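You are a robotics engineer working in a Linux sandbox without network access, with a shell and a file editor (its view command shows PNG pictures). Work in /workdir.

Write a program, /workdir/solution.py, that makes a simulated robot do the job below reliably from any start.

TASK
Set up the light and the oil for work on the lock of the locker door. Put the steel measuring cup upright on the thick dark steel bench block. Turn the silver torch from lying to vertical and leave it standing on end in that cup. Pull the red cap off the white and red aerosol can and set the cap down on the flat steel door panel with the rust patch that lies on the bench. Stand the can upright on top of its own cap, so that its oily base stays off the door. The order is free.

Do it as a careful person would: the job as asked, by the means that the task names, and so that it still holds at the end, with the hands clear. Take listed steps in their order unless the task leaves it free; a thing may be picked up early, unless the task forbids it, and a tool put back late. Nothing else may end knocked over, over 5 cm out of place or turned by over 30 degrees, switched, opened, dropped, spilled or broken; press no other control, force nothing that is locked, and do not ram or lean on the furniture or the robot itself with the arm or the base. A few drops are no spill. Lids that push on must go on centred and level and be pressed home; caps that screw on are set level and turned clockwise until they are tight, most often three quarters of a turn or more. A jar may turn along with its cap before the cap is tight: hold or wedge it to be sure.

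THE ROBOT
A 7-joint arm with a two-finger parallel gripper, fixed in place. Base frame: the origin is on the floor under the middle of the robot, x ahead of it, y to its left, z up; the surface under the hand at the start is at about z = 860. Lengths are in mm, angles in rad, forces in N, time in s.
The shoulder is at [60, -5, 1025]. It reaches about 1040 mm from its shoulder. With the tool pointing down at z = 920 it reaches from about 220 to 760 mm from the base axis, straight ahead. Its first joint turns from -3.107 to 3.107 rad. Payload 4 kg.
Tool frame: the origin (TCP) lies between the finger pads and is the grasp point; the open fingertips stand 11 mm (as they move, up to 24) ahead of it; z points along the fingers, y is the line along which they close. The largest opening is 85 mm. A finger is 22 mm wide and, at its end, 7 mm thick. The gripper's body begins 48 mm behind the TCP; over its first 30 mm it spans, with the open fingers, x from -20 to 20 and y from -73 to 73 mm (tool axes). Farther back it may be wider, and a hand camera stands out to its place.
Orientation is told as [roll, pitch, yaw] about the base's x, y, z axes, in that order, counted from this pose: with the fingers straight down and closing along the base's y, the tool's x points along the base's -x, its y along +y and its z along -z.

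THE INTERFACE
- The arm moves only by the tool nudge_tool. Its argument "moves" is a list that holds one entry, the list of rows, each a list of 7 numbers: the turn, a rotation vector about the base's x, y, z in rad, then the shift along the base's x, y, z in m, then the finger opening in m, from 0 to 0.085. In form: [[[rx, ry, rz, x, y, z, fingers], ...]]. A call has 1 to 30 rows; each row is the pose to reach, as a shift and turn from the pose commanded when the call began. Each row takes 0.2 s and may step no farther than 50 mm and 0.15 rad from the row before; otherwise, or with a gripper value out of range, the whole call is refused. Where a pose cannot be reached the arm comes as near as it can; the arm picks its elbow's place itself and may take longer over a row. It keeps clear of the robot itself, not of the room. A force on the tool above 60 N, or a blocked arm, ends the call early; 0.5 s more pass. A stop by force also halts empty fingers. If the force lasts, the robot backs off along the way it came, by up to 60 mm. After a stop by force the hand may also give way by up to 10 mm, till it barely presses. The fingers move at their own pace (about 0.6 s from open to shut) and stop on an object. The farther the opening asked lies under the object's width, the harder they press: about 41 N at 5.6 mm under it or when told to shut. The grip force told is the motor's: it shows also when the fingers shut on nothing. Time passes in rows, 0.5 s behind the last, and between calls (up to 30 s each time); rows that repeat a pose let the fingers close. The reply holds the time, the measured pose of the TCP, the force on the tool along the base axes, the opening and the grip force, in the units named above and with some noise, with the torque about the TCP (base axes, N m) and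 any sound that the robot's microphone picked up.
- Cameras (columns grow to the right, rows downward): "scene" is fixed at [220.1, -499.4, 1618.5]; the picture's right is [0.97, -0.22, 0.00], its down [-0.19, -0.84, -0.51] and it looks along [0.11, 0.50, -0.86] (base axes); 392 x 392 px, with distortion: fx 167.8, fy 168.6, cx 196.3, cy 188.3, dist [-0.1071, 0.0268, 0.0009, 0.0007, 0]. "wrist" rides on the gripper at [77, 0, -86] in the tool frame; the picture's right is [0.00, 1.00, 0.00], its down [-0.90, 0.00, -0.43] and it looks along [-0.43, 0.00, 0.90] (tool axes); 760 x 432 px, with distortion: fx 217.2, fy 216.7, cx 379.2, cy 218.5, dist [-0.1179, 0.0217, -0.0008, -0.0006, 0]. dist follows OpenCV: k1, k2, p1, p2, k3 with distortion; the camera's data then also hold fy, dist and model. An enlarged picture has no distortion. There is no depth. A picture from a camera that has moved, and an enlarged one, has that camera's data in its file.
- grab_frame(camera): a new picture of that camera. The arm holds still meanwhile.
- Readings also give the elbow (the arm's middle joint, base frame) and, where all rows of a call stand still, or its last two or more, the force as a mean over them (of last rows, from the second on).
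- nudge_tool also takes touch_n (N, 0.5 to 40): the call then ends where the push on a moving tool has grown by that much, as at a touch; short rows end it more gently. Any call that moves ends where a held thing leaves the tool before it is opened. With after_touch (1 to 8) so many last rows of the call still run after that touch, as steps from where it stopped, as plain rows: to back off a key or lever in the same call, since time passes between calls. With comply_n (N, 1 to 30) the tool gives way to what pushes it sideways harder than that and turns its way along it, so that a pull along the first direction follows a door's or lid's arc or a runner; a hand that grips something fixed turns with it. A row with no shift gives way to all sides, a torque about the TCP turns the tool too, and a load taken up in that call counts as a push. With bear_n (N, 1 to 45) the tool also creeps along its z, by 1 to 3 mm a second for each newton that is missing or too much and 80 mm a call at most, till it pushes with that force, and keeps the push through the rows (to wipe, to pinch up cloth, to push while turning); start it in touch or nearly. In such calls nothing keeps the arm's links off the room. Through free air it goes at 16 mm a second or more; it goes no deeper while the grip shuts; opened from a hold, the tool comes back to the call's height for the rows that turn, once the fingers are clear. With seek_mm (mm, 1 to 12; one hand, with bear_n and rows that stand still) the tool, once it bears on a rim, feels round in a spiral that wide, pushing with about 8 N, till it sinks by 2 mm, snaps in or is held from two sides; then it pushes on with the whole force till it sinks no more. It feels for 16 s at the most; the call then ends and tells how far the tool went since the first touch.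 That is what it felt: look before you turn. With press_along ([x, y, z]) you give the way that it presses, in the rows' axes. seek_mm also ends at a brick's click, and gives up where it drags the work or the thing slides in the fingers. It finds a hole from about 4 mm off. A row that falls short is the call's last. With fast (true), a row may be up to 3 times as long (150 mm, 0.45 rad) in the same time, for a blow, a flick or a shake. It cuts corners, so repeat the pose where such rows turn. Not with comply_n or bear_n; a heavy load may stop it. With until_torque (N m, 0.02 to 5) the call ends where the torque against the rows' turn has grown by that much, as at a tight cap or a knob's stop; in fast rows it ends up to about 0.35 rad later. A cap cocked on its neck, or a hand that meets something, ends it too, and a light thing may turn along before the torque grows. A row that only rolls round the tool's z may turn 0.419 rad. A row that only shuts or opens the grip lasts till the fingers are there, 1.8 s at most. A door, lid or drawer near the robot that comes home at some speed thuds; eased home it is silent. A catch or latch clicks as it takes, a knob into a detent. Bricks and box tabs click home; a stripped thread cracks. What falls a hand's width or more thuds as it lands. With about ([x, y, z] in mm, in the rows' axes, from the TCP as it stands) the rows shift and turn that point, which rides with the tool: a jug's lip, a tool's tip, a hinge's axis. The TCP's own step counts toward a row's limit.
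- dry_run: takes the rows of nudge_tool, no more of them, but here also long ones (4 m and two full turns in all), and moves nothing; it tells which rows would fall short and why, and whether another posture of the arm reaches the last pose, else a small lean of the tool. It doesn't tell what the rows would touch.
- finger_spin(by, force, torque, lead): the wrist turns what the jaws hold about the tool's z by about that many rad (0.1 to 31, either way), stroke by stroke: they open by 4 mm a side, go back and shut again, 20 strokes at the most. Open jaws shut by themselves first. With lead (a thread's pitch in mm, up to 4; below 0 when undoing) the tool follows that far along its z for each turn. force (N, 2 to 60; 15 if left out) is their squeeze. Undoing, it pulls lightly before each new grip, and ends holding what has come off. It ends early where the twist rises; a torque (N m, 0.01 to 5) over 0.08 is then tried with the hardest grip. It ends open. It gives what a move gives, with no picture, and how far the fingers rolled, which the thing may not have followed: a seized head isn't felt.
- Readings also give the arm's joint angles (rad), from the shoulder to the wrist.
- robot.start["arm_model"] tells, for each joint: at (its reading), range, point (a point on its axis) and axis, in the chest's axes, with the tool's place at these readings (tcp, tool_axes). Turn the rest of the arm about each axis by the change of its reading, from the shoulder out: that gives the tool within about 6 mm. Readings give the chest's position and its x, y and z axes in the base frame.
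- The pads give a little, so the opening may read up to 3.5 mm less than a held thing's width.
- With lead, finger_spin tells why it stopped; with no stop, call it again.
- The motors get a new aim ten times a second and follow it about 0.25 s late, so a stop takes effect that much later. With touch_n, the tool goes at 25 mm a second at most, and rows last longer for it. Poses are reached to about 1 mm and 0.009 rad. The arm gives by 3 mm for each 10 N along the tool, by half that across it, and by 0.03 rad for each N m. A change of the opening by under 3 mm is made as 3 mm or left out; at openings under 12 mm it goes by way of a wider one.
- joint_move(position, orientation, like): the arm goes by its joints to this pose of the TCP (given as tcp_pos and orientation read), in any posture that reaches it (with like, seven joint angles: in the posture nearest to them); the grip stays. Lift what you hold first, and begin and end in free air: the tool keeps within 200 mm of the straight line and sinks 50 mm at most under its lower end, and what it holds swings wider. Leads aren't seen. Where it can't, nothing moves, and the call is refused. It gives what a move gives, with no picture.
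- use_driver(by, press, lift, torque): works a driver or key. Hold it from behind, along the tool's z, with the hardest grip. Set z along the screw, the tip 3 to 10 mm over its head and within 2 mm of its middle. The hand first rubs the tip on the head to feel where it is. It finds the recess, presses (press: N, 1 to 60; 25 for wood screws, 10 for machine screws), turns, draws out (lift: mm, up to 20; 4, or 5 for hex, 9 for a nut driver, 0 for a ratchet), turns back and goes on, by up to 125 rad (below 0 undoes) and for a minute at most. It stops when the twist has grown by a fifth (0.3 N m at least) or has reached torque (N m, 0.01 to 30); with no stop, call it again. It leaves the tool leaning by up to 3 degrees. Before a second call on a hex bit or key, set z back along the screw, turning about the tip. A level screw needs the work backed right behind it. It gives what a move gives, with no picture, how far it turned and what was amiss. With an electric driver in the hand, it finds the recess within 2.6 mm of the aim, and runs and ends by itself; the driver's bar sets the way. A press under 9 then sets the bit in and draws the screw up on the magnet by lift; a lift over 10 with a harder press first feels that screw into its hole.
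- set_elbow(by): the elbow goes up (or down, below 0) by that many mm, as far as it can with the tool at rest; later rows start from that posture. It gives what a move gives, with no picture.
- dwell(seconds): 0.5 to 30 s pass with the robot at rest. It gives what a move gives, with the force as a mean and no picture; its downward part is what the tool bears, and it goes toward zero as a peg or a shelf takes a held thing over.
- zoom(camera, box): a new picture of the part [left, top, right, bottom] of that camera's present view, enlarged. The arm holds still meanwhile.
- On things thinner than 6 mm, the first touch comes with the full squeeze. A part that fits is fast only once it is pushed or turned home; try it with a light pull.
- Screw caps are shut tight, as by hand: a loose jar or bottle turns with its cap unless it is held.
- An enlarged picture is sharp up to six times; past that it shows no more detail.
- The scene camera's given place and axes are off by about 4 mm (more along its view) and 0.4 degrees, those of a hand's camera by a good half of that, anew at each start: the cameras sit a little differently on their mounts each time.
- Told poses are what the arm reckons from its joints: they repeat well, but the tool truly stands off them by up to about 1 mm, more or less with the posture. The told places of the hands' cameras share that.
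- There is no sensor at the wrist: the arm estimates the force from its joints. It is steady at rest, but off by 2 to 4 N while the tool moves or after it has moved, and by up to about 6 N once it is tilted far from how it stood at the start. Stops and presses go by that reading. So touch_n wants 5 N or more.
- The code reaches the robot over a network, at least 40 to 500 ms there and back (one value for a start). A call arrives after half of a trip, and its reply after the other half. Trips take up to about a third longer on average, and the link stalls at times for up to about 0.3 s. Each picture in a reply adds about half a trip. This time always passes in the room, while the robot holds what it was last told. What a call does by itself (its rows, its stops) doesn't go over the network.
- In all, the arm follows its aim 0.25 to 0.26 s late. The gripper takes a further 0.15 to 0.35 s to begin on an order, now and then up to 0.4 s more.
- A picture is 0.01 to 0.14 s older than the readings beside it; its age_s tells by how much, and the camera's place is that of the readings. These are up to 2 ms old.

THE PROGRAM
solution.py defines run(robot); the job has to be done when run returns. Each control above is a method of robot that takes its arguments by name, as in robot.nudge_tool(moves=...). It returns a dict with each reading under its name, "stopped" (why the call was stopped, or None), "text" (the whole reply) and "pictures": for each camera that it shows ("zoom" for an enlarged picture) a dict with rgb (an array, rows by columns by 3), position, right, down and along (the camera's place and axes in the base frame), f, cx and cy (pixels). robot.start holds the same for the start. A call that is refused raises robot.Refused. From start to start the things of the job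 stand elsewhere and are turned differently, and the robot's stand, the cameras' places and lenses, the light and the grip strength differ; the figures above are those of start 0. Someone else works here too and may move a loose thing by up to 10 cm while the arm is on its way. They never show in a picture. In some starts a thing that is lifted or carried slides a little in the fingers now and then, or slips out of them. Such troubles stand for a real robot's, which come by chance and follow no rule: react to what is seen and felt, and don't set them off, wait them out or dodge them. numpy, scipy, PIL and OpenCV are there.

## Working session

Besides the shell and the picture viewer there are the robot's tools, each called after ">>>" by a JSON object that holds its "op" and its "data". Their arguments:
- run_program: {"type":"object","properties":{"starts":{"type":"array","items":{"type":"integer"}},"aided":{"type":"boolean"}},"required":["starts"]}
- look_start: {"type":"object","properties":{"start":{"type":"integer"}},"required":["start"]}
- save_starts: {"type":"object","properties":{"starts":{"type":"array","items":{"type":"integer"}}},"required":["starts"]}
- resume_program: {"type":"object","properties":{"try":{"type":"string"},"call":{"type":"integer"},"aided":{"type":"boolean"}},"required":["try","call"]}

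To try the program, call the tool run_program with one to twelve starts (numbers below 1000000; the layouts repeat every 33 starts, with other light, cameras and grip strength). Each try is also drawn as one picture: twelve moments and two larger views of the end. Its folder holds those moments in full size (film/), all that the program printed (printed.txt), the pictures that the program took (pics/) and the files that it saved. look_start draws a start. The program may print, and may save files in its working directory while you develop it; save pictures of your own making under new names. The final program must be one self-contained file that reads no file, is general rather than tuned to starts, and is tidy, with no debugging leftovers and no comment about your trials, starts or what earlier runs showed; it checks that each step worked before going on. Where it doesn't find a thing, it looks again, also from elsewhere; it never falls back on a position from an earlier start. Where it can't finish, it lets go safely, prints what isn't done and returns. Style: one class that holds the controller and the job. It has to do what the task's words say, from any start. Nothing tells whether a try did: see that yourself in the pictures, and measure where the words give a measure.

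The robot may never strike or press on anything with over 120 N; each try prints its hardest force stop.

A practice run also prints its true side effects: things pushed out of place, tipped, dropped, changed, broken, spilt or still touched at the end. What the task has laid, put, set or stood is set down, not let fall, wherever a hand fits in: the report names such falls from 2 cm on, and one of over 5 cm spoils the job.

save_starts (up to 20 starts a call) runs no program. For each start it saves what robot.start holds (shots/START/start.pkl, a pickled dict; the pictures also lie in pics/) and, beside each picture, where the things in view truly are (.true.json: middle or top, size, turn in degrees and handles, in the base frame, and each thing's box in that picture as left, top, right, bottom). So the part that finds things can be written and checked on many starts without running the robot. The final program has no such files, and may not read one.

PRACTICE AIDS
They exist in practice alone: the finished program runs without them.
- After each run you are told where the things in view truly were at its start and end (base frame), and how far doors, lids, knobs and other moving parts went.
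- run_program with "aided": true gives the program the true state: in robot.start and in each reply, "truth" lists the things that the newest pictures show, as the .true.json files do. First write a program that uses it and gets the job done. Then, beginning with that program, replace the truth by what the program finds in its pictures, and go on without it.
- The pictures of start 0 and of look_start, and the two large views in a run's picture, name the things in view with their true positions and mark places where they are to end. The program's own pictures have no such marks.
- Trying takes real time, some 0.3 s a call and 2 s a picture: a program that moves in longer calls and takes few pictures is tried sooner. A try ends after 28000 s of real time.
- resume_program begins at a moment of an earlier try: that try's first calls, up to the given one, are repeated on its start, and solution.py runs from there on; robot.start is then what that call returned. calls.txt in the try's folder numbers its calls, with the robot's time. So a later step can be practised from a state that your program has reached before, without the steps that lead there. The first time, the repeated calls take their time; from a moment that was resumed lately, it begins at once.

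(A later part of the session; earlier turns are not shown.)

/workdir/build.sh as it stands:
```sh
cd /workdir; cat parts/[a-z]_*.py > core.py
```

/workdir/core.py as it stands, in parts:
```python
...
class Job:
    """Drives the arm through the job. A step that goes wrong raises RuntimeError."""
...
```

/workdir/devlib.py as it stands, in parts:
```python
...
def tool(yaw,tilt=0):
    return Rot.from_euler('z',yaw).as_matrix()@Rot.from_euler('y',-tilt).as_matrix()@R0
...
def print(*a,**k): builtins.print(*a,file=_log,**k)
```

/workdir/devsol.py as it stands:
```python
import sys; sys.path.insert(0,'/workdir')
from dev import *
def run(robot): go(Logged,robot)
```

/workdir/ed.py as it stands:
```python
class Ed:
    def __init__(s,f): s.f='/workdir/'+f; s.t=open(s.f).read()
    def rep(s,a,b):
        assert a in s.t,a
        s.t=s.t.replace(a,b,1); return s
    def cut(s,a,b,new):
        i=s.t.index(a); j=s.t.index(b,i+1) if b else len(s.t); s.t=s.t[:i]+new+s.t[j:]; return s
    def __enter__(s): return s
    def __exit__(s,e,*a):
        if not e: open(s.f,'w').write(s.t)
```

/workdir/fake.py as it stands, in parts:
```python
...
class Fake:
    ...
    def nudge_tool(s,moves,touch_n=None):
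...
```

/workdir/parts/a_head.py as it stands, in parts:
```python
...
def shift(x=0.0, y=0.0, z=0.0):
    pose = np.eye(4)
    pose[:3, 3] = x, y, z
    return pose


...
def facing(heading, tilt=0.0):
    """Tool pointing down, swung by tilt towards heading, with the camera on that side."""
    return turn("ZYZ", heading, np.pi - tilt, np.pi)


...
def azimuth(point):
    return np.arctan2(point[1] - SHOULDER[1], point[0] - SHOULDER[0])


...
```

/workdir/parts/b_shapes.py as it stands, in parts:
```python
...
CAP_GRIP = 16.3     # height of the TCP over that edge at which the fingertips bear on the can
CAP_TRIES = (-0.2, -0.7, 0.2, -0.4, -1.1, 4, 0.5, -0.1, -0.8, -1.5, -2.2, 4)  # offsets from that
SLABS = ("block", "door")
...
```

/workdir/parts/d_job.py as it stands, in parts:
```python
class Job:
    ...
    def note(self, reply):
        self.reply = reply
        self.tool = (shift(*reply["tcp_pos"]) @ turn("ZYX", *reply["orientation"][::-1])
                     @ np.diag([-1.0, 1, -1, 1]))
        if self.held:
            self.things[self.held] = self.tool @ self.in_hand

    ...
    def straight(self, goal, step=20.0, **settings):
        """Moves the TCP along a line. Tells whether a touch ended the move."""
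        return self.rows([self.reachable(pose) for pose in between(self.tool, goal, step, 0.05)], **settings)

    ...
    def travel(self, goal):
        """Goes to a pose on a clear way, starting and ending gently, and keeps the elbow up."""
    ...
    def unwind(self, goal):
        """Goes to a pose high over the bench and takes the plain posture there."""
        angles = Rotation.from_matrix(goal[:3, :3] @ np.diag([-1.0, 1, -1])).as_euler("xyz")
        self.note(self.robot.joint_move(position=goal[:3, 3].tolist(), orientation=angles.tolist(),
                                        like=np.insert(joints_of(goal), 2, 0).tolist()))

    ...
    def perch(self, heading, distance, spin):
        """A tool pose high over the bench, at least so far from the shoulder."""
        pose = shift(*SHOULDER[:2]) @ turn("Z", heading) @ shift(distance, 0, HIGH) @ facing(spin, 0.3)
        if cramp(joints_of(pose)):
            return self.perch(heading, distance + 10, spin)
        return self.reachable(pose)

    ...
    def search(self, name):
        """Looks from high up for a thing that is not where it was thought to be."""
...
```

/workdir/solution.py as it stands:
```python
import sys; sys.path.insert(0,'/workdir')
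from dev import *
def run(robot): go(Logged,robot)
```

>>> {"op": "run_program", "data": {"starts": [159,161,166,168,169,170,172,175,176,177], "aided": true}}

```text
start 159: the program ran to its end; ended at 243 s after 131 calls; force stops 0; side effects: none; picture: runs/031_start159/film.png
truly, at the start (base frame, mm): measuring cup middle [362.0, 250.0, 886.0], turned 139.0 degrees; steel bench block middle [56.0, 553.0, 885.0], turned -166.0 degrees; torch middle [643.0, -15.0, 882.0], turned 26.0 degrees; penetrating oil can middle [346.0, 439.0, 941.0], turned -71.0 degrees; locker box door panel middle [430.0, 610.0, 870.0], turned -47.0 degrees; lid middle [346.0, 439.0, 1013.0], turned -71.0 degrees; spare locker key middle [527.0, 407.0, 862.0], turned 25.0 degrees
truly, at the end (base frame, mm): measuring cup middle [48.0, 595.0, 936.0], turned 105.0 degrees; steel bench block middle [56.0, 553.0, 885.0], turned -166.0 degrees; torch middle [58.0, 553.0, 997.0], turned 150.0 degrees; penetrating oil can middle [410.0, 590.0, 1006.0], turned -45.0 degrees; locker box door panel middle [430.0, 610.0, 870.0], turned -47.0 degrees; lid middle [410.0, 589.0, 903.0], turned -67.0 degrees; locker box door stop middle [583.0, 665.0, 985.0], turned to 40.0 degrees (shut -45.0, open 60.0); spare locker key middle [527.0, 407.0, 862.0], turned 25.0 degrees; left fixing tab middle [673.0, 702.0, 1125.0], turned to 50.0 degrees (shut 0.0, open 60.0); locker box hinge middle [770.0, 480.0, 985.0], turned to 0.0 degrees (shut 0.0, open 95.0); screw tray middle [626.0, 343.0, 869.0], turned -45.0 degrees; right fixing tab middle [836.0, 539.0, 1125.0], turned to 50.0 degrees (shut 0.0, open 60.0); steel locker box middle [769.0, 631.0, 987.0], turned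 -45.0 degrees
truly, parts that move: locker box door stop turns from -45 (shut) to 60 (open) degrees: 40 at the start, 40 to 40 on the way, 40 at the end; left fixing tab turns from 0 (shut) to 60 (open) degrees: 50 at the start, 50 to 50 on the way, 50 at the end; locker box hinge turns from 0 (shut) to 95 (open) degrees: 0 at the start, 0 to 0 on the way, 0 at the end; locker box door lock barrel turns from 0 (shut) to 360 (open) degrees: -0 at the start, -0 to -0 on the way, 0 at the end; right fixing tab turns from 0 (shut) to 60 (open) degrees: 50 at the start, 50 to 50 on the way, 50 at the end; bent end of the strip turns from 0 (shut) to 60 (open) degrees: 35 at the start, 35 to 35 on the way, 35 at the end
move: the can has left the fingers

start 161: the program ran to its end; ended at 170 s after 115 calls; force stops 0; side effects: none; picture: runs/031_start161/film.png
truly, at the start (base frame, mm): measuring cup middle [428.0, 204.0, 886.0], turned 61.0 degrees; steel bench block middle [59.0, 596.0, 885.0], turned 136.0 degrees; torch middle [503.0, 99.0, 882.0], turned 54.0 degrees; penetrating oil can middle [387.0, 375.0, 941.0], turned 63.0 degrees; locker box door panel middle [431.0, 609.0, 870.0], turned -47.0 degrees; lid middle [387.0, 375.0, 1013.0], turned 63.0 degrees
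truly, at the end (base frame, mm): measuring cup middle [48.0, 637.0, 936.0], turned 104.0 degrees; steel bench block middle [59.0, 596.0, 885.0], turned 136.0 degrees; torch middle [59.0, 595.0, 997.0], turned 155.0 degrees; penetrating oil can middle [411.0, 590.0, 1006.0], turned 108.0 degrees; locker box door panel middle [431.0, 609.0, 870.0], turned -47.0 degrees; lid middle [409.0, 591.0, 903.0], turned 77.0 degrees; locker box door stop middle [584.0, 665.0, 985.0], turned to 40.0 degrees (shut -45.0, open 60.0); spare locker key middle [527.0, 407.0, 862.0], turned 25.0 degrees; left fixing tab middle [673.0, 702.0, 1125.0], turned to 50.0 degrees (shut 0.0, open 60.0); locker box hinge middle [770.0, 480.0, 985.0], turned to 0.0 degrees (shut 0.0, open 95.0); screw tray middle [626.0, 343.0, 869.0], turned -45.0 degrees; right fixing tab middle [836.0, 539.0, 1125.0], turned to 50.0 degrees (shut 0.0, open 60.0); steel locker box middle [769.0, 631.0, 987.0], turned -45.0 degrees
truly, parts that move: locker box door stop turns from -45 (shut) to 60 (open) degrees: 40 at the start, 40 to 40 on the way, 40 at the end; locker box hinge turns from 0 (shut) to 95 (open) degrees: 0 at the start, 0 to 0 on the way, 0 at the end; left bench drawer slides from 0 (shut) to 320 (open) mm: 0 at the start, 0 to 0 on the way, 0 at the end; left fixing tab turns from 0 (shut) to 60 (open) degrees: 50 at the start, 50 to 50 on the way, 50 at the end; middle bench drawer slides from 0 (shut) to 320 (open) mm: 0 at the start, 0 to 0 on the way, 0 at the end; locker box door lock barrel turns from 0 (shut) to 360 (open) degrees: -0 at the start, -0 to -0 on the way, -0 at the end; right bench drawer slides from 0 (shut) to 320 (open) mm: 0 at the start, 0 to 0 on the way, 0 at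 the end; right fixing tab turns from 0 (shut) to 60 (open) degrees: 50 at the start, 50 to 50 on the way, 50 at the end

start 166: the program ran to its end; ended at 387 s after 204 calls; force stops 0; side effects: none; picture: runs/031_start166/film.png
truly, at the start (base frame, mm): measuring cup middle [574.0, 85.0, 886.0], turned -159.0 degrees; steel bench block middle [227.0, 537.0, 885.0], turned -46.0 degrees; torch middle [751.0, -24.0, 882.0], turned 126.0 degrees; penetrating oil can middle [504.0, 237.0, 941.0], turned 72.0 degrees; locker box door panel middle [501.0, 539.0, 870.0], turned -47.0 degrees; lid middle [504.0, 237.0, 1013.0], turned 72.0 degrees
truly, at the end (base frame, mm): measuring cup middle [249.0, 566.0, 936.0], turned 55.0 degrees; steel bench block middle [227.0, 537.0, 885.0], turned -46.0 degrees; torch middle [227.0, 530.0, 997.0], turned 142.0 degrees; penetrating oil can middle [503.0, 539.0, 1006.0], turned 140.0 degrees; locker box door panel middle [501.0, 539.0, 870.0], turned -47.0 degrees; lid middle [503.0, 539.0, 903.0], turned 88.0 degrees; locker box door stop middle [654.0, 595.0, 985.0], turned to 40.0 degrees (shut -45.0, open 60.0); spare locker key middle [597.0, 336.0, 862.0], turned 25.0 degrees; left fixing tab middle [744.0, 631.0, 1125.0], turned to 50.0 degrees (shut 0.0, open 60.0); hinge screw middle [686.0, 313.0, 865.0], turned -105.0 degrees; screw tray middle [696.0, 273.0, 869.0], turned -45.0 degrees; locker box hinge middle [840.0, 409.0, 985.0], turned to 0.0 degrees (shut 0.0, open 95.0); right fixing tab middle [907.0, 469.0, 1125.0], turned to 50.0 degrees (shut 0.0, open 60.0); steel locker box middle [840.0, 560.0, 987.0], turned -45.0 degrees
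truly, parts that move: locker box hinge turns from 0 (shut) to 95 (open) degrees: 0 at the start, 0 to 0 on the way, 0 at the end; middle bench drawer slides from 0 (shut) to 320 (open) mm: 0 at the start, 0 to 0 on the way, 0 at the end; locker box door stop turns from -45 (shut) to 60 (open) degrees: 40 at the start, 40 to 40 on the way, 40 at the end; left bench drawer slides from 0 (shut) to 320 (open) mm: 0 at the start, 0 to 0 on the way, 0 at the end; locker box door lock barrel turns from 0 (shut) to 360 (open) degrees: -0 at the start, -0 to -0 on the way, 0 at the end; left fixing tab turns from 0 (shut) to 60 (open) degrees: 50 at the start, 50 to 50 on the way, 50 at the end; right fixing tab turns from 0 (shut) to 60 (open) degrees: 50 at the start, 50 to 50 on the way, 50 at the end; right bench drawer slides from 0 (shut) to 320 (open) mm: 0 at the start, 0 to 0 on the way, 0 at the end
move: the cap does not come off

start 168: the program ran to its end; ended at 192 s after 113 calls; force stops 0; side effects: none; picture: runs/031_start168/film.png
truly, at the start (base frame, mm): measuring cup middle [524.0, 108.0, 886.0], turned -147.0 degrees; steel bench block middle [153.0, 464.0, 885.0], turned 42.0 degrees; torch middle [649.0, -89.0, 882.0], turned 99.0 degrees; penetrating oil can middle [438.0, 224.0, 941.0], turned 25.0 degrees; locker box door panel middle [501.0, 539.0, 870.0], turned -47.0 degrees; lid middle [438.0, 224.0, 1013.0], turned 25.0 degrees
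truly, at the end (base frame, mm): measuring cup middle [173.0, 501.0, 936.0], turned 63.0 degrees; steel bench block middle [153.0, 464.0, 885.0], turned 42.0 degrees; torch middle [155.0, 463.0, 997.0], turned 145.0 degrees; penetrating oil can middle [502.0, 539.0, 1006.0], turned 99.0 degrees; locker box door panel middle [501.0, 539.0, 870.0], turned -47.0 degrees; lid middle [501.0, 539.0, 903.0], turned 39.0 degrees; locker box door stop middle [654.0, 595.0, 985.0], turned to 40.0 degrees (shut -45.0, open 60.0); spare locker key middle [597.0, 336.0, 862.0], turned 25.0 degrees; left fixing tab middle [744.0, 631.0, 1125.0], turned to 50.0 degrees (shut 0.0, open 60.0); hinge screw middle [686.0, 313.0, 865.0], turned -105.0 degrees; screw tray middle [696.0, 273.0, 869.0], turned -45.0 degrees; locker box hinge middle [840.0, 409.0, 985.0], turned to 0.0 degrees (shut 0.0, open 95.0); right fixing tab middle [907.0, 469.0, 1125.0], turned to 50.0 degrees (shut 0.0, open 60.0); steel locker box middle [840.0, 560.0, 987.0], turned -45.0 degrees
truly, parts that move: middle bench drawer slides from 0 (shut) to 320 (open) mm: 0 at the start, 0 to 0 on the way, 0 at the end; locker box door stop turns from -45 (shut) to 60 (open) degrees: 40 at the start, 40 to 40 on the way, 40 at the end; left bench drawer slides from 0 (shut) to 320 (open) mm: 0 at the start, 0 to 0 on the way, 0 at the end; locker box door lock barrel turns from 0 (shut) to 360 (open) degrees: -0 at the start, -0 to -0 on the way, 0 at the end; locker box hinge turns from 0 (shut) to 95 (open) degrees: 0 at the start, 0 to 0 on the way, 0 at the end; left fixing tab turns from 0 (shut) to 60 (open) degrees: 50 at the start, 50 to 50 on the way, 50 at the end; right fixing tab turns from 0 (shut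) to 60 (open) degrees: 50 at the start, 50 to 50 on the way, 50 at the end; right bench drawer slides from 0 (shut) to 320 (open) mm: 0 at the start, 0 to 0 on the way, 0 at the end

start 169: the program ran to its end; ended at 193 s after 112 calls; force stops 0; side effects: none; picture: runs/031_start169/film.png
truly, at the start (base frame, mm): measuring cup middle [499.0, 121.0, 886.0], turned 43.0 degrees; steel bench block middle [183.0, 554.0, 885.0], turned 148.0 degrees; torch middle [631.0, -32.0, 882.0], turned 65.0 degrees; penetrating oil can middle [411.0, 212.0, 941.0], turned 173.0 degrees; locker box door panel middle [501.0, 539.0, 870.0], turned -47.0 degrees; lid middle [411.0, 212.0, 1013.0], turned 173.0 degrees
truly, at the end (base frame, mm): measuring cup middle [181.0, 595.0, 936.0], turned 93.0 degrees; steel bench block middle [183.0, 554.0, 885.0], turned 148.0 degrees; torch middle [183.0, 553.0, 997.0], turned 142.0 degrees; penetrating oil can middle [503.0, 540.0, 1006.0], turned -111.0 degrees; locker box door panel middle [501.0, 539.0, 870.0], turned -47.0 degrees; lid middle [502.0, 540.0, 903.0], turned 175.0 degrees; locker box door stop middle [654.0, 595.0, 985.0], turned to 40.0 degrees (shut -45.0, open 60.0); spare locker key middle [597.0, 336.0, 862.0], turned 25.0 degrees; left fixing tab middle [744.0, 631.0, 1125.0], turned to 50.0 degrees (shut 0.0, open 60.0); screw tray middle [696.0, 273.0, 869.0], turned -45.0 degrees; locker box hinge middle [840.0, 409.0, 985.0], turned to 0.0 degrees (shut 0.0, open 95.0); right fixing tab middle [907.0, 469.0, 1125.0], turned to 50.0 degrees (shut 0.0, open 60.0); steel locker box middle [840.0, 560.0, 987.0], turned -45.0 degrees
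truly, parts that move: middle bench drawer slides from 0 (shut) to 320 (open) mm: 0 at the start, 0 to 0 on the way, 0 at the end; left fixing tab turns from 0 (shut) to 60 (open) degrees: 50 at the start, 50 to 50 on the way, 50 at the end; locker box hinge turns from 0 (shut) to 95 (open) degrees: 0 at the start, 0 to 0 on the way, 0 at the end; locker box door lock barrel turns from 0 (shut) to 360 (open) degrees: -0 at the start, -0 to -0 on the way, 0 at the end; locker box door stop turns from -45 (shut) to 60 (open) degrees: 40 at the start, 40 to 40 on the way, 40 at the end; right fixing tab turns from 0 (shut) to 60 (open) degrees: 50 at the start, 50 to 50 on the way, 50 at the end

start 170: the program ran to its end; ended at 331 s after 153 calls; force stops 0; side effects: none; picture: runs/031_start170/film.png
truly, at the start (base frame, mm): measuring cup middle [499.0, 105.0, 886.0], turned -101.0 degrees; steel bench block middle [172.0, 493.0, 885.0], turned -104.0 degrees; torch middle [784.0, -166.0, 882.0], turned -58.0 degrees; penetrating oil can middle [416.0, 217.0, 941.0], turned 3.0 degrees; locker box door panel middle [466.0, 504.0, 870.0], turned -47.0 degrees; lid middle [416.0, 217.0, 1013.0], turned 3.0 degrees; spare locker key middle [562.0, 301.0, 862.0], turned 25.0 degrees
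truly, at the end (base frame, mm): measuring cup middle [192.0, 530.0, 936.0], turned 63.0 degrees; steel bench block middle [172.0, 493.0, 885.0], turned -104.0 degrees; torch middle [172.0, 498.0, 997.0], turned -128.0 degrees; penetrating oil can middle [467.0, 502.0, 1006.0], turned 60.0 degrees; locker box door panel middle [466.0, 504.0, 870.0], turned -47.0 degrees; lid middle [467.0, 503.0, 903.0], turned 30.0 degrees; locker box door stop middle [619.0, 559.0, 985.0], turned to 40.0 degrees (shut -45.0, open 60.0); left fixing tab middle [709.0, 596.0, 1125.0], turned to 50.0 degrees (shut 0.0, open 60.0); spare locker key middle [562.0, 301.0, 862.0], turned 25.0 degrees; locker box hinge middle [805.0, 374.0, 985.0], turned to 0.0 degrees (shut 0.0, open 95.0); screw tray middle [661.0, 237.0, 869.0], turned -45.0 degrees; steel locker box middle [804.0, 525.0, 987.0], turned -45.0 degrees
truly, parts that move: locker box door stop turns from -45 (shut) to 60 (open) degrees: 40 at the start, 40 to 40 on the way, 40 at the end; locker box hinge turns from 0 (shut) to 95 (open) degrees: 0 at the start, 0 to 0 on the way, 0 at the end; locker box door lock barrel turns from 0 (shut) to 360 (open) degrees: -0 at the start, -0 to -0 on the way, 0 at the end; left fixing tab turns from 0 (shut) to 60 (open) degrees: 50 at the start, 50 to 50 on the way, 50 at the end; right fixing tab turns from 0 (shut) to 60 (open) degrees: 50 at the start, 50 to 50 on the way, 50 at the end; bent end of the strip turns from 0 (shut) to 60 (open) degrees: 35 at the start, 35 to 35 on the way, 35 at the end; vice jaw slides from 0 (shut) to 80 (open) mm: 0 at the start, 0 to 0 on the way, 0 at the end
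move: the torch has left the fingers

start 172: the program ran to its end; ended at 200 s after 111 calls; force stops 0; side effects: none; picture: runs/031_start172/film.png
truly, at the start (base frame, mm): measuring cup middle [548.0, 183.0, 886.0], turned -130.0 degrees; steel bench block middle [267.0, 403.0, 885.0], turned 29.0 degrees; torch middle [759.0, -97.0, 882.0], turned 125.0 degrees; penetrating oil can middle [429.0, 277.0, 941.0], turned 23.0 degrees; locker box door panel middle [501.0, 610.0, 870.0], turned -47.0 degrees; lid middle [429.0, 277.0, 1013.0], turned 23.0 degrees
truly, at the end (base frame, mm): measuring cup middle [297.0, 434.0, 936.0], turned 48.0 degrees; steel bench block middle [267.0, 403.0, 885.0], turned 29.0 degrees; torch middle [270.0, 402.0, 997.0], turned 143.0 degrees; penetrating oil can middle [486.0, 547.0, 1006.0], turned 50.0 degrees; locker box door panel middle [501.0, 610.0, 870.0], turned -47.0 degrees; lid middle [486.0, 548.0, 903.0], turned 33.0 degrees; spare locker key middle [597.0, 407.0, 862.0], turned 25.0 degrees; locker box door stop middle [654.0, 665.0, 985.0], turned to 40.0 degrees (shut -45.0, open 60.0); left fixing tab middle [744.0, 702.0, 1125.0], turned to 50.0 degrees (shut 0.0, open 60.0); screw tray middle [696.0, 343.0, 869.0], turned -45.0 degrees; locker box hinge middle [840.0, 480.0, 985.0], turned to 0.0 degrees (shut 0.0, open 95.0); steel locker box middle [840.0, 631.0, 987.0], turned -45.0 degrees; screwdriver middle [822.0, 249.0, 872.0], turned 35.0 degrees
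truly, parts that move: middle bench drawer slides from 0 (shut) to 320 (open) mm: 0 at the start, 0 to 0 on the way, 0 at the end; left bench drawer slides from 0 (shut) to 320 (open) mm: 0 at the start, 0 to 0 on the way, 0 at the end; locker box door stop turns from -45 (shut) to 60 (open) degrees: 40 at the start, 40 to 40 on the way, 40 at the end; locker box hinge turns from 0 (shut) to 95 (open) degrees: 0 at the start, 0 to 0 on the way, 0 at the end; locker box door lock barrel turns from 0 (shut) to 360 (open) degrees: -0 at the start, -0 to -0 on the way, -0 at the end; left fixing tab turns from 0 (shut) to 60 (open) degrees: 50 at the start, 50 to 50 on the way, 50 at the end; right fixing tab turns from 0 (shut) to 60 (open) degrees: 50 at the start, 50 to 50 on the way, 50 at the end; right bench drawer slides from 0 (shut) to 320 (open) mm: 0 at the start, 0 to 0 on the way, 0 at the end

start 175: the program ran to its end; ended at 170 s after 111 calls; force stops 0; side effects: none; picture: runs/031_start175/film.png
truly, at the start (base frame, mm): measuring cup middle [428.0, 111.0, 886.0], turned 57.0 degrees; steel bench block middle [270.0, 392.0, 885.0], turned -115.0 degrees; torch middle [534.0, 2.0, 882.0], turned 23.0 degrees; penetrating oil can middle [274.0, 192.0, 941.0], turned 31.0 degrees; locker box door panel middle [395.0, 574.0, 870.0], turned -47.0 degrees; lid middle [274.0, 192.0, 1013.0], turned 31.0 degrees
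truly, at the end (base frame, mm): measuring cup middle [278.0, 434.0, 936.0], turned 77.0 degrees; steel bench block middle [270.0, 392.0, 885.0], turned -115.0 degrees; torch middle [269.0, 390.0, 997.0], turned 127.0 degrees; penetrating oil can middle [396.0, 575.0, 1006.0], turned 74.0 degrees; locker box door panel middle [395.0, 574.0, 870.0], turned -47.0 degrees; lid middle [395.0, 576.0, 903.0], turned 45.0 degrees; locker box door stop middle [548.0, 630.0, 985.0], turned to 40.0 degrees (shut -45.0, open 60.0); left fixing tab middle [638.0, 667.0, 1125.0], turned to 50.0 degrees (shut 0.0, open 60.0); spare locker key middle [491.0, 371.0, 862.0], turned 25.0 degrees; locker box hinge middle [734.0, 445.0, 985.0], turned to 0.0 degrees (shut 0.0, open 95.0); screw tray middle [590.0, 308.0, 869.0], turned -45.0 degrees; right fixing tab middle [801.0, 504.0, 1125.0], turned to 50.0 degrees (shut 0.0, open 60.0); steel locker box middle [734.0, 596.0, 987.0], turned -45.0 degrees
truly, parts that move: locker box hinge turns from 0 (shut) to 95 (open) degrees: 0 at the start, 0 to 0 on the way, 0 at the end; locker box door stop turns from -45 (shut) to 60 (open) degrees: 40 at the start, 40 to 40 on the way, 40 at the end; left fixing tab turns from 0 (shut) to 60 (open) degrees: 50 at the start, 50 to 50 on the way, 50 at the end; middle bench drawer slides from 0 (shut) to 320 (open) mm: 0 at the start, 0 to 0 on the way, 0 at the end; left bench drawer slides from 0 (shut) to 320 (open) mm: 0 at the start, 0 to 0 on the way, 0 at the end; right fixing tab turns from 0 (shut) to 60 (open) degrees: 50 at the start, 50 to 50 on the way, 50 at the end; locker box door lock barrel turns from 0 (shut) to 360 (open) degrees: -0 at the start, -0 to -0 on the way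, 0 at the end

start 176: the program ran to its end; ended at 188 s after 117 calls; force stops 0; side effects: none; picture: runs/031_start176/film.png
truly, at the start (base frame, mm): measuring cup middle [535.0, 195.0, 886.0], turned -138.0 degrees; steel bench block middle [199.0, 358.0, 885.0], turned 135.0 degrees; torch middle [695.0, -36.0, 882.0], turned 27.0 degrees; penetrating oil can middle [414.0, 214.0, 941.0], turned -110.0 degrees; locker box door panel middle [466.0, 574.0, 870.0], turned -47.0 degrees; lid middle [414.0, 214.0, 1013.0], turned -110.0 degrees
truly, at the end (base frame, mm): measuring cup middle [239.0, 373.0, 936.0], turned 23.0 degrees; steel bench block middle [199.0, 358.0, 885.0], turned 135.0 degrees; torch middle [199.0, 355.0, 997.0], turned 132.0 degrees; penetrating oil can middle [489.0, 548.0, 1006.0], turned -52.0 degrees; locker box door panel middle [466.0, 574.0, 870.0], turned -47.0 degrees; lid middle [490.0, 548.0, 903.0], turned -107.0 degrees; locker box door stop middle [619.0, 630.0, 985.0], turned to 40.0 degrees (shut -45.0, open 60.0); left fixing tab middle [709.0, 666.0, 1125.0], turned to 50.0 degrees (shut 0.0, open 60.0); spare locker key middle [562.0, 371.0, 862.0], turned 25.0 degrees; locker box hinge middle [805.0, 444.0, 985.0], turned to 0.0 degrees (shut 0.0, open 95.0); screw tray middle [661.0, 308.0, 869.0], turned -45.0 degrees; right fixing tab middle [871.0, 504.0, 1125.0], turned to 50.0 degrees (shut 0.0, open 60.0); steel locker box middle [805.0, 595.0, 987.0], turned -45.0 degrees; screwdriver middle [787.0, 213.0, 872.0], turned 35.0 degrees
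truly, parts that move: middle bench drawer slides from 0 (shut) to 320 (open) mm: 0 at the start, 0 to 0 on the way, 0 at the end; left bench drawer slides from 0 (shut) to 320 (open) mm: 0 at the start, 0 to 0 on the way, 0 at the end; locker box door stop turns from -45 (shut) to 60 (open) degrees: 40 at the start, 40 to 40 on the way, 40 at the end; left fixing tab turns from 0 (shut) to 60 (open) degrees: 50 at the start, 50 to 50 on the way, 50 at the end; locker box hinge turns from 0 (shut) to 95 (open) degrees: 0 at the start, 0 to 0 on the way, 0 at the end; locker box door lock barrel turns from 0 (shut) to 360 (open) degrees: -0 at the start, -0 to -0 on the way, 0 at the end; right fixing tab turns from 0 (shut) to 60 (open) degrees: 50 at the start, 50 to 50 on the way, 50 at the end

start 177: the program ran to its end; ended at 210 s after 114 calls; force stops 0; side effects: none; picture: runs/031_start177/film.png
truly, at the start (base frame, mm): measuring cup middle [530.0, 160.0, 886.0], turned -169.0 degrees; steel bench block middle [215.0, 506.0, 885.0], turned -36.0 degrees; torch middle [764.0, -111.0, 882.0], turned -177.0 degrees; penetrating oil can middle [365.0, 315.0, 941.0], turned 42.0 degrees; locker box door panel middle [466.0, 574.0, 870.0], turned -47.0 degrees; lid middle [365.0, 315.0, 1013.0], turned 42.0 degrees
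truly, at the end (base frame, mm): measuring cup middle [218.0, 549.0, 936.0], turned 86.0 degrees; steel bench block middle [215.0, 506.0, 885.0], turned -36.0 degrees; torch middle [217.0, 506.0, 997.0], turned 137.0 degrees; penetrating oil can middle [491.0, 548.0, 1006.0], turned 8.0 degrees; locker box door panel middle [466.0, 574.0, 870.0], turned -47.0 degrees; lid middle [491.0, 547.0, 903.0], turned 41.0 degrees; locker box door stop middle [619.0, 630.0, 985.0], turned to 40.0 degrees (shut -45.0, open 60.0); left fixing tab middle [709.0, 667.0, 1125.0], turned to 50.0 degrees (shut 0.0, open 60.0); spare locker key middle [562.0, 371.0, 862.0], turned 25.0 degrees; locker box hinge middle [805.0, 445.0, 985.0], turned to 0.0 degrees (shut 0.0, open 95.0); screw tray middle [661.0, 308.0, 869.0], turned -45.0 degrees; steel locker box middle [804.0, 596.0, 987.0], turned -45.0 degrees; screwdriver middle [787.0, 213.0, 872.0], turned 35.0 degrees
truly, parts that move: locker box door stop turns from -45 (shut) to 60 (open) degrees: 40 at the start, 40 to 40 on the way, 40 at the end; left bench drawer slides from 0 (shut) to 320 (open) mm: 0 at the start, 0 to 0 on the way, 0 at the end; left fixing tab turns from 0 (shut) to 60 (open) degrees: 50 at the start, 50 to 50 on the way, 50 at the end; locker box hinge turns from 0 (shut) to 95 (open) degrees: 0 at the start, 0 to 0 on the way, 0 at the end; locker box door lock barrel turns from 0 (shut) to 360 (open) degrees: -0 at the start, -0 to -0 on the way, 0 at the end; bent end of the strip turns from 0 (shut) to 60 (open) degrees: 35 at the start, 35 to 35 on the way, 35 at the end
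```

```bash
cd /workdir && cp core.py core_031.py; python sm.py 031 14; grep -E "pull_cap" runs/031_start166/log.txt | grep -E "grip fingers" | sed -E 's/ q \[[^]]*\]//; s/, /,/g; s/.*fingers//' | cut -c1-90
```

```text
031_start159 cap0.52chec door0.81put block0.68carr cup0.39put torch0.41chec can0.56chec pop1@1007.8 
   PRINT move: the can has left the fingers
031_start161 cap0.54chec door0.74put block0.69carr cup0.38chec torch0.41chec can0.65chec pop2@1006.8 
   106 t156 put straight [63,595,1033.5] w 29.7 26  | torch in hand [4. 1. 5.] y148 t88 FOREARM 47 
   109 t162 put straight [63,595,1003.0] w 29.7 25  21: the force | torch in hand [4. 1. 6.] y150 t87 FOREARM 36 
   111 t164 put release fingers [63,595,1003.0] w 57.6 0   FOREARM 36
031_start166 cap0.56chec door0.78put block0.77surv cup0.35put torch0.40chec can0.61chec 
   37 t80 take pull_cap straight MOVED can [0,1,15] dy0 t0 
   39 t84 take pull_cap straight MOVED can [0,0,-15] dy0 t0 
   52 t106 take pull_cap fingers MOVED can [-7,7,2] dy0 t4 MOVED cap [-4,3,2] dy0 t4 
   54 t110 ke pull_cap grip fingers MOVED can [6,-6,0] dy1 t1 MOVED cap [5,-4,0] dy1 t1 
   55 t111 take pull_cap fingers MOVED can [-7,5,0] dy0 t2 MOVED cap [-6,4,0] dy0 t2 
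   57 t115 ke pull_cap grip fingers MOVED can [7,-7,-1] dy0 t0 MOVED cap [5,-5,-1] dy0 t0 
   59 t118 take pull_cap straight MOVED can [0,1,16] dy0 t0 
   61 t121 take pull_cap straight MOVED can [0,0,-16] dy0 t0 
   PRINT move: the cap does not come off 
   97 t181 take pull_cap straight MOVED can [0,0,16] dy0 t0 
   99 t184 take pull_cap straight MOVED can [1,0,-16] dy0 t0 pop23@1005.4 slid cup slid tor
031_start168 cap0.56carr door0.77put block0.85surv cup0.30put torch0.43chec can0.61chec pop1@1007.1
031_start169 cap0.44chec door0.68carr block0.70carr cup0.36chec torch0.43chec can0.46chec pop1@1007.2
031_start170 cap0.39chec door0.78surv block0.74chec cup0.31chec torch0.34chec can0.55chec pop5@1006.6 
   74 t151 take approach straight MOVED cup [-2,56,0] dy-6 t0 slid cup slid tor 
   PRINT move: the torch has left the fingers 
   119 t252 recover fingers MOVED torch [-7,1,0] dy1 t108
031_start172 cap0.55chec door0.80carr block0.71surv cup0.36chec torch0.39chec can0.57chec pop2@1006.1
031_start175 cap0.35chec door0.73put block0.81put cup0.45carr torch0.53chec can0.48chec pop2@1006.0
031_start176 cap0.51chec door0.81put block0.66carr cup0.32chec torch0.37chec can0.53chec pop2@1007.0 slid cup slid tor
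031_start177 cap0.69carr door0.74put block0.78surv cup0.38chec torch0.36chec can0.52chec pop2@1006.9
 [505,236,1005.6] F [0,0,0] w 66.0 40  
 [505,236,1006.0] F [-1,1,1] w 66.0 41  
 [505,236,1005.9] F [0,0,0] w 66.0 41  
 [504,235,1006.2] F [0,1,0] w 66.0 40  
 [505,236,1005.3] F [0,1,1] w 66.0 40  
 [504,235,1010.8] F [1,-2,2] w 66.0 40  
 [504,235,1006.8] F [0,0,-2] w 66.0 40  
 [504,236,1006.1] F [1,0,-1] w 66.0 40  
 [505,236,1005.6] F [0,0,-1] w 66.0 41  
 [505,236,1004.9] F [0,0,-1] w 66.0 40  
 [505,236,1004.8] F [0,1,0] w 66.0 41   MOVED can [6,-6,0] dy1 t1 MOVED cap [5,-4,0] dy1 t
 [504,235,1010.1] F [0,1,0] w 66.0 40   MOVED can [7,-7,-1] dy0 t0 MOVED cap [5,-5,-1] dy0
 [505,235,1006.8] F [-1,1,0] w 66.0 41  
 [504,235,1005.8] F [0,0,0] w 66.0 41  
 [504,235,1006.1] F [0,0,0] w 66.0 40  
 [505,235,1006.4] F [-1,1,2] w 66.0 40  
 [504,235,1005.9] F [0,0,3] w 66.0 40  
 [504,235,1010.9] F [-1,0,1] w 66.0 41  
 [504,235,1007.3] F [-1,1,2] w 66.0 41  
 [504,235,1006.7] F [0,0,3] w 66.0 41  
 [504,235,1006.5] F [-1,1,2] w 66.0 41  
 [504,235,1004.9] F [-1,1,0] w 66.0 40  
 [505,235,1005.4] F [0,1,2] w 66.0 41   heard: pop
```

```bash
cd /workdir && ls *.py *.md *.txt 2>/dev/null | tr '\n' ' '; ls runs | cut -c1-3 | uniq -c | tr '\n' ' ' | tr -s ' '; echo; python - <<'E'
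import glob,re,numpy as np
rows=[]
for f in sorted(glob.glob('runs/0[123]*/log.txt')):
    T=[]
    for l in open(f):
        if 'pull_cap' in l and 'fingers' in l and re.search(r' w 6\d\.\d+ \d\d',l):
            p=eval(re.search(r'(\[[^]]*\]) q',l)[1]); g=re.search(r' w ([\d.]+) (\d+)',l); T.append((p[2],'pop' in l,int(g[2])))
            if 'pop' in l: break
    if T: print(f[5:-8].replace('_start','s'),'g%d'%T[-1][2],' '.join('%.1f%s'%(z-1000,'*'*p) for z,p,g in T if z<1009),end=' | ')
E
```

```text
cal.py canv.py core.py core_026.py core_031.py cp.py cq.py ct.py dbg.py dev.py devlib.py devsol.py ed.py f2.py fake.py ht.py log.txt lt.py mont.py ov.py prof.py prysum.py pv.py res.py sm.py solution.py st.py t1.py tab.py tv.py vw.py wsum.py  1 003 4 004 1 005 6 006 8 007 1 008 4 009 10 010 1 011 1 012 1 013 2 014 2 015 2 016 8 017 2 018 2 019 4 020 4 021 8 022 8 023 1 024 1 025 8 026 10 027 1 028 1 029 1 030 10 031 
017s1 g21 4.8 6.7* | 017s3 g29 5.8 4.7* | 017s5 g32 7.2* | 017s8 g27 5.7 5.5* | 017s9 g44 6.6* | 020s10 g40 7.1* | 020s2 g35 6.9* | 020s3 g29 6.3 6.8* | 020s5 g33 7.0* | 021s10 g40 6.4* | 021s2 g34 7.3* | 021s3 g29 7.2* | 021s5 g33 7.2* | 022s0 g41 5.9 6.3 4.5 5.7 6.8 6.9* | 022s12 g23 6.7 6.5* | 022s15 g22 6.6* | 022s20 g40 6.6 6.4 6.7* | 022s25 g34 6.9 7.3* | 022s30 g22 6.3 6.5 6.2 4.6 7.4 5.8 4.8 4.5 2.5 4.0 7.3* | 022s5 g32 7.1* | 022s7 g43 6.7 6.4* | 023s11 g30 7.8* | 023s13 g35 6.5 6.5 6.9 6.8 6.8 | 023s14 g42 7.4* | 023s16 g39 6.7 6.2 6.5 5.8 5.2* | 023s17 g26 6.8* | 023s18 g40 6.9 6.7* | 023s4 g37 8.1* | 023s7 g43 6.6* | 026s1 g21 5.4 6.7 6.2 6.5 6.2* | 026s19 g20 6.4 5.7 6.6 6.4* | 026s21 g40 6.4 6.7* | 026s22 g44 7.2* | 026s23 g23 6.6 6.6* | 026s6 g28 6.4 6.6* | 026s8 g27 5.5 5.8 7.0 5.2* | 026s9 g44 7.9* | 028s126 g43 6.8* | 031s159 g26 7.8* | 031s161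 g26 6.5 6.8* | 031s166 g41 5.6 6.0 5.9 6.2 5.3 6.8 6.1 5.6 4.9 4.8 6.8 5.8 6.1 6.4 5.9 7.3 6.7 6.5 4.9 5.4* | 031s168 g25 7.1* | 031s169 g28 7.2* | 031s170 g39 6.2 6.3 6.7 6.5 6.6* | 031s172 g22 6.3 6.1* | 031s175 g20 6.7 6.0* | 031s176 g38 7.5 7.0* | 031s177 g32 6.2 6.9* | 
```

```bash
cd /workdir && cat prysum.py; for r in 004 006 007 009 010; do d=$(ls -d runs/${r}_* | head -1); echo "== $d"; sed -n '/def run/,$p' $d/solution.py | head -32 | cut -c1-170; done 2>/dev/null | head -120
```

```text
import sys,re,glob,numpy as np
for d in sorted(glob.glob(f'runs/{sys.argv[1]}_*'),key=lambda x:int(x.split('start')[1])):
    L=open(d+'/log.txt').read().split('\n')
    t=[l for l in L if l.startswith('tilt')]
    def g(l,k): return np.array(eval(re.search(k+r' (\[.*?\])',l).group(1)))
    M=[np.hypot(*g(l,'M')[:2]) for l in t]; i=int(np.argmax(M))
    z=eval(re.search(r'(\[.*?\])',t[i]).group(1))[2]
    end=[l for l in L if l.startswith('dwell')][-1]
    print(d[5:],'n',len(t),'pop' if 'pop' in t[-1] else '---','Mmax %.2f at %d'%(M[i],i),'N %.0f f %.0f'%(g(t[i],'F')[2],np.hypot(*g(t[i],'F')[:2])),'z',z,re.search(r' w \S+ \S+',t[i]).group(0),end[end.index('|'):],[h for l in L for h in re.findall('heard: .*',l)])
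== runs/004_start0
def run(robot):
    c=C(robot)
    P=np.array(c.T()['lid']['centre'])
    az=np.arctan2(P[1],P[0]-60)
    R=tool(az+np.pi)
    c.jm([P[0],P[1],1150],R,like=[az,0.3,0,1.3,0,1.5,0])
    robot.grab_frame(camera='wrist')
    c.move([P[0],P[1],1035],R)
    print('light high grip')
    c.dwell(1)
    c.grip(64.5)
    c.move([P[0],P[1],1043],R,step=2)
    c.dwell(3)
    print('twist')
    for k in range(2):
        c.move([P[0],P[1],1043],tool(az+np.pi+0.4),astep=0.14)
        c.move([P[0],P[1],1043],tool(az+np.pi),astep=0.14)
    c.move([P[0],P[1],1035],R,step=2)
    c.grip(0)
    print('finger_spin')
    c.last=robot.finger_spin(by=-1.5,force=15,lead=-3); c.show('spin')
    c.move([P[0],P[1],1035],R,w=85)
    c.grip(0)
    print('jerk')
    c.rows([[0,0,0,0,0,0.15,0],[0,0,0,0,0,0.15,0]],fast=True)
    c.dwell(1)
    c.zoom('scene',c.T()['lid']['centre'],30)
== runs/006_start0
def run(robot):
    c=C(robot)
    P=np.array(c.T()['lid']['centre'])
    az=np.arctan2(P[1],P[0]-60)
    R=tool(az+np.pi)
    c.jm([P[0],P[1],1150],R,like=[az,0.3,0,1.3,0,1.5,0])
    robot.grab_frame(camera='wrist')
    P=np.array(c.T()['lid']['centre'])
    c.move([P[0],P[1],1100],R)
    c.move([P[0],P[1],1015],R)
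    c.grip(0)
    c.rows([[0,0,0,0,0,0,0]]*5,bear_n=30,tag='press')
    ax=R[:,0]; n=0
    for k in range(16):
        r=c.rows([[*(ax*0.0125*i),0,0,0,0] for i in range(1,3)],tag='tilt'); n+=1
        if 'pop' in r['text'] or r['stopped']: break
    a=-0.025*n
    c.rows([[*(ax*a*min(1,i/8)*0.5),0,0,0.003*i,0] for i in range(1,9)],tag='lift')
    c.rows([[*(ax*a*min(1,i/4)*0.5),0,0,0.008*i,0] for i in range(1,9)],tag='lift')
    c.dwell(1)
    c.zoom('scene',c.T()['penetrating oil can']['centre'],30)
== runs/007_start0
def run(robot):
    c=C(robot)
    P=np.array(c.T()['lid']['centre'])
    az=np.arctan2(P[1],P[0]-60)
    R=tool(az+np.pi)
    c.jm([P[0],P[1],1150],R,like=[az,0.3,0,1.3,0,1.5,0])
    robot.grab_frame(camera='wrist')
    P=np.array(c.T()['lid']['centre'])
    c.move([P[0],P[1],1100],R)
    c.move([P[0],P[1],1010],R)
    c.grip(0)
    c.rows([[0,0,0,0,0,0,0]]*8,bear_n=42,tag='press')
    ax=R[:,0]; n=0
    for k in range(16):
        r=c.rows([[*(ax*0.0125*i),0,0,0,0] for i in range(1,3)],tag='tilt',bear_n=42); n+=1
        if 'pop' in r['text'] or r['stopped']: break
    a=-0.025*n
    c.rows([[*(ax*a*min(1,i/8)*0.5),0,0,0.003*i,0] for i in range(1,9)],tag='lift')
    c.rows([[*(ax*a*min(1,i/4)*0.5),0,0,0.008*i,0] for i in range(1,9)],tag='lift')
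    c.dwell(1)
    c.move([P[0]*0.8,P[1]*0.8,1150],tool(az+np.pi,1.0))
== runs/009_start0
def run(robot):
    c=C(robot)
    P=np.array(c.T()['lid']['centre'])
    az=np.arctan2(P[1],P[0]-60)
    R=tool(az+np.pi)
    c.jm([P[0],P[1],1150],R,like=[az,0.3,0,1.3,0,1.5,0])
    robot.grab_frame(camera='wrist')
    P=np.array(c.T()['lid']['centre'])
    c.move([P[0],P[1],1100],R)
    for z in (999,1000.5,1002,1003,1004,1005,1006,1007):
        c.move([P[0],P[1],z],R,w=85)
        r=c.grip(0)
        if 'pop' in r['text']: break
        c.grip(85)
    c.zoom('wrist',[P[0],P[1],1000],130)
    c.zoom('scene',[P[0],P[1],1000],20)
    c.rows([[0,0,0,0,0,0.003*i,0] for i in range(1,15)],tag='lift')
    c.move([P[0]*0.9,P[1]*0.9,1300],tool(az+np.pi,1.2))
    robot.grab_frame(camera='wrist')
== runs/010_start1
def run(robot):
    c=C(robot)
    P=np.array(c.T()['lid']['centre'])
    az=np.arctan2(P[1],P[0]-60)
    R=tool(az+np.pi)
    c.jm([P[0],P[1],1150],R,like=[az,0.3,0,1.3,0,1.5,0])
    P=np.array(c.T()['lid']['centre'])
    c.move([P[0],P[1],1100],R)
    for z in (1007.6,1007,1006.4,1005.8,1005.2,1004.6,1004,1003.4):
        c.move([P[0],P[1],z],R,w=76)
        r=c.grip(0)
        c.grip(76)
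        if 'pop' in r['text']: break
    c.move([P[0],P[1],1018],R)
    c.grip(0)
    c.rows([[0,0,0,0,0,0.003*i,0] for i in range(1,15)],tag='lift')
    c.dwell(1)
```

```bash
cd /workdir && cat > solution.py <<'E'
import sys; sys.path.insert(0,'/workdir')
from dev import *
def run(robot):
    j=Job(robot); T=lambda r:np.array([t for t in r['truth'] if t['name']=='lid'][0]['centre'],float)
    j.unwind(j.perch(0.5,450,0)); P=T(robot.grab_frame(camera='wrist')); az=azimuth(P)
    pose=lambda z:shift(P[0],P[1],z)@facing(az)
    j.travel(pose(1100)); j.straight(pose(1060)); j.straight(pose(1012),step=5)
    cmd=[1012.0]
    def go(z,w,n=2,**k):
        j.note(robot.nudge_tool(moves=[[[0,0,0,0,0,(z-cmd[0])/1000,w/1000]]*n],**k)); cmd[0]=z; return j.reply
    def reseat():
        r=go(cmd[0]-0.01,0,8,bear_n=42); print('  reseat',r['tcp_pos'][2],[l for l in r['text'].split('\n') if l.startswith('heard')])
        j.opening=85; j.rows([j.tool]*2); j.straight(pose(1012)); j.straight(pose(1012)); cmd[0]=j.tool[2,3]
    for w in (80,85,72):
        out=[]
        for z in np.arange(1009,1002.9,-0.5):
            go(z,w); a=j.tool[2,3]; r=go(z,0); pop='pop' in r['text']
            out.append('%.1f>%.1f F%.0f%s'%(a-1000,j.tool[2,3]-1000,r['wrist_force'][2],'*'*pop))
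            if pop: reseat()
            else: go(z,w)
        print(w,*out,sep=' | ')
E
```

```text
(no output)
```

>>> {"op": "run_program", "data": {"starts": [166], "aided": true}}

```text
start 166: the program ran to its end; ended at 244 s after 131 calls; force stops 0; side effects: none; picture: runs/032_start166/film.png
truly, at the start (base frame, mm): measuring cup middle [574.0, 85.0, 886.0], turned -159.0 degrees; steel bench block middle [227.0, 537.0, 885.0], turned -46.0 degrees; torch middle [751.0, -24.0, 882.0], turned 126.0 degrees; penetrating oil can middle [504.0, 237.0, 941.0], turned 72.0 degrees; locker box door panel middle [501.0, 539.0, 870.0], turned -47.0 degrees; lid middle [504.0, 237.0, 1013.0], turned 72.0 degrees
truly, at the end (base frame, mm): measuring cup middle [574.0, 85.0, 886.0], turned -159.0 degrees; steel bench block middle [227.0, 537.0, 885.0], turned -46.0 degrees; torch middle [751.0, -24.0, 882.0], turned 126.0 degrees; penetrating oil can middle [504.0, 237.0, 941.0], turned 72.0 degrees; locker box door panel middle [501.0, 539.0, 870.0], turned -47.0 degrees; lid middle [504.0, 237.0, 1014.0], turned 74.0 degrees; spare locker key middle [597.0, 336.0, 862.0], turned 25.0 degrees; hinge screw middle [654.0, 285.0, 865.0], turned -25.0 degrees; hinge screw middle [680.0, 259.0, 865.0], turned 15.0 degrees; hinge screw middle [686.0, 313.0, 865.0], turned -105.0 degrees; screw tray middle [696.0, 273.0, 869.0], turned -45.0 degrees; hinge screw middle [711.0, 242.0, 865.0], turned -155.0 degrees; hinge screw middle [705.0, 287.0, 865.0], turned 55.0 degrees; hinge screw middle [739.0, 260.0, 865.0], turned 125.0 degrees; screwdriver middle [822.0, 178.0, 872.0], turned 35.0 degrees; locker box hinge middle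 [840.0, 409.0, 985.0], turned to 0.0 degrees (shut 0.0, open 95.0)
truly, parts that move: locker box hinge turns from 0 (shut) to 95 (open) degrees: 0 at the start, 0 to 0 on the way, 0 at the end; locker box door stop turns from -45 (shut) to 60 (open) degrees: 40 at the start, 40 to 40 on the way, 40 at the end
  reseat 1004.4 []
  reseat 1004.0 ['heard: snap']
80 | 8.5>9.0 F0 | 8.0>8.4 F0 | 6.9>7.1 F0 | 7.1>7.3 F2 | 6.7>6.9 F0 | 5.7>6.2 F-0 | 5.2>5.5 F-0 | 5.5>5.8 F2 | 4.9>5.2 F2 | 4.7>5.3 F2* | 3.8>5.2 F3* | 3.1>3.4 F0 | 2.4>2.8 F-0
  reseat 1004.1 []
85 | 8.7>8.8 F-1 | 7.9>8.1 F-1 | 8.1>8.4 F2 | 7.4>7.7 F-1 | 6.2>6.5 F-1 | 5.6>6.0 F-1 | 6.0>6.2 F2 | 5.3>5.6 F3 | 5.0>4.9 F0 | 3.9>4.2 F0* | 3.8>4.1 F-1 | 4.1>3.6 F0 | 3.6>3.0 F0
72 | 9.1>9.3 F-0 | 8.3>8.7 F-0 | 8.7>8.2 F0 | 8.2>7.5 F-0 | 7.5>7.7 F2 | 6.1>6.4 F-0 | 6.4>6.6 F2 | 5.9>6.0 F2 | 5.4>5.7 F2 | 5.2>5.3 F3 | 4.4>5.1 F3 | 4.2>4.8 F4 | 3.3>3.4 F0
```

```bash
cd /workdir && python - <<'E'
from ed import Ed
with Ed('parts/b_shapes.py') as e:
    e.cut('CAP_TRIES =','SLABS =','''CAP_TRIES = (       # offsets from that height; at 4 the cap is only lifted, in case its pop went unheard
    0, -0.6, -1.2, -1.7, -2.2, 4, 1.0, 0.4, -0.3, -0.9, -1.5, -2.0, -2.5, -3.0, 4)
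''')
E
sh build.sh; cp devsol.py solution.py
```

```text
(no output)
```

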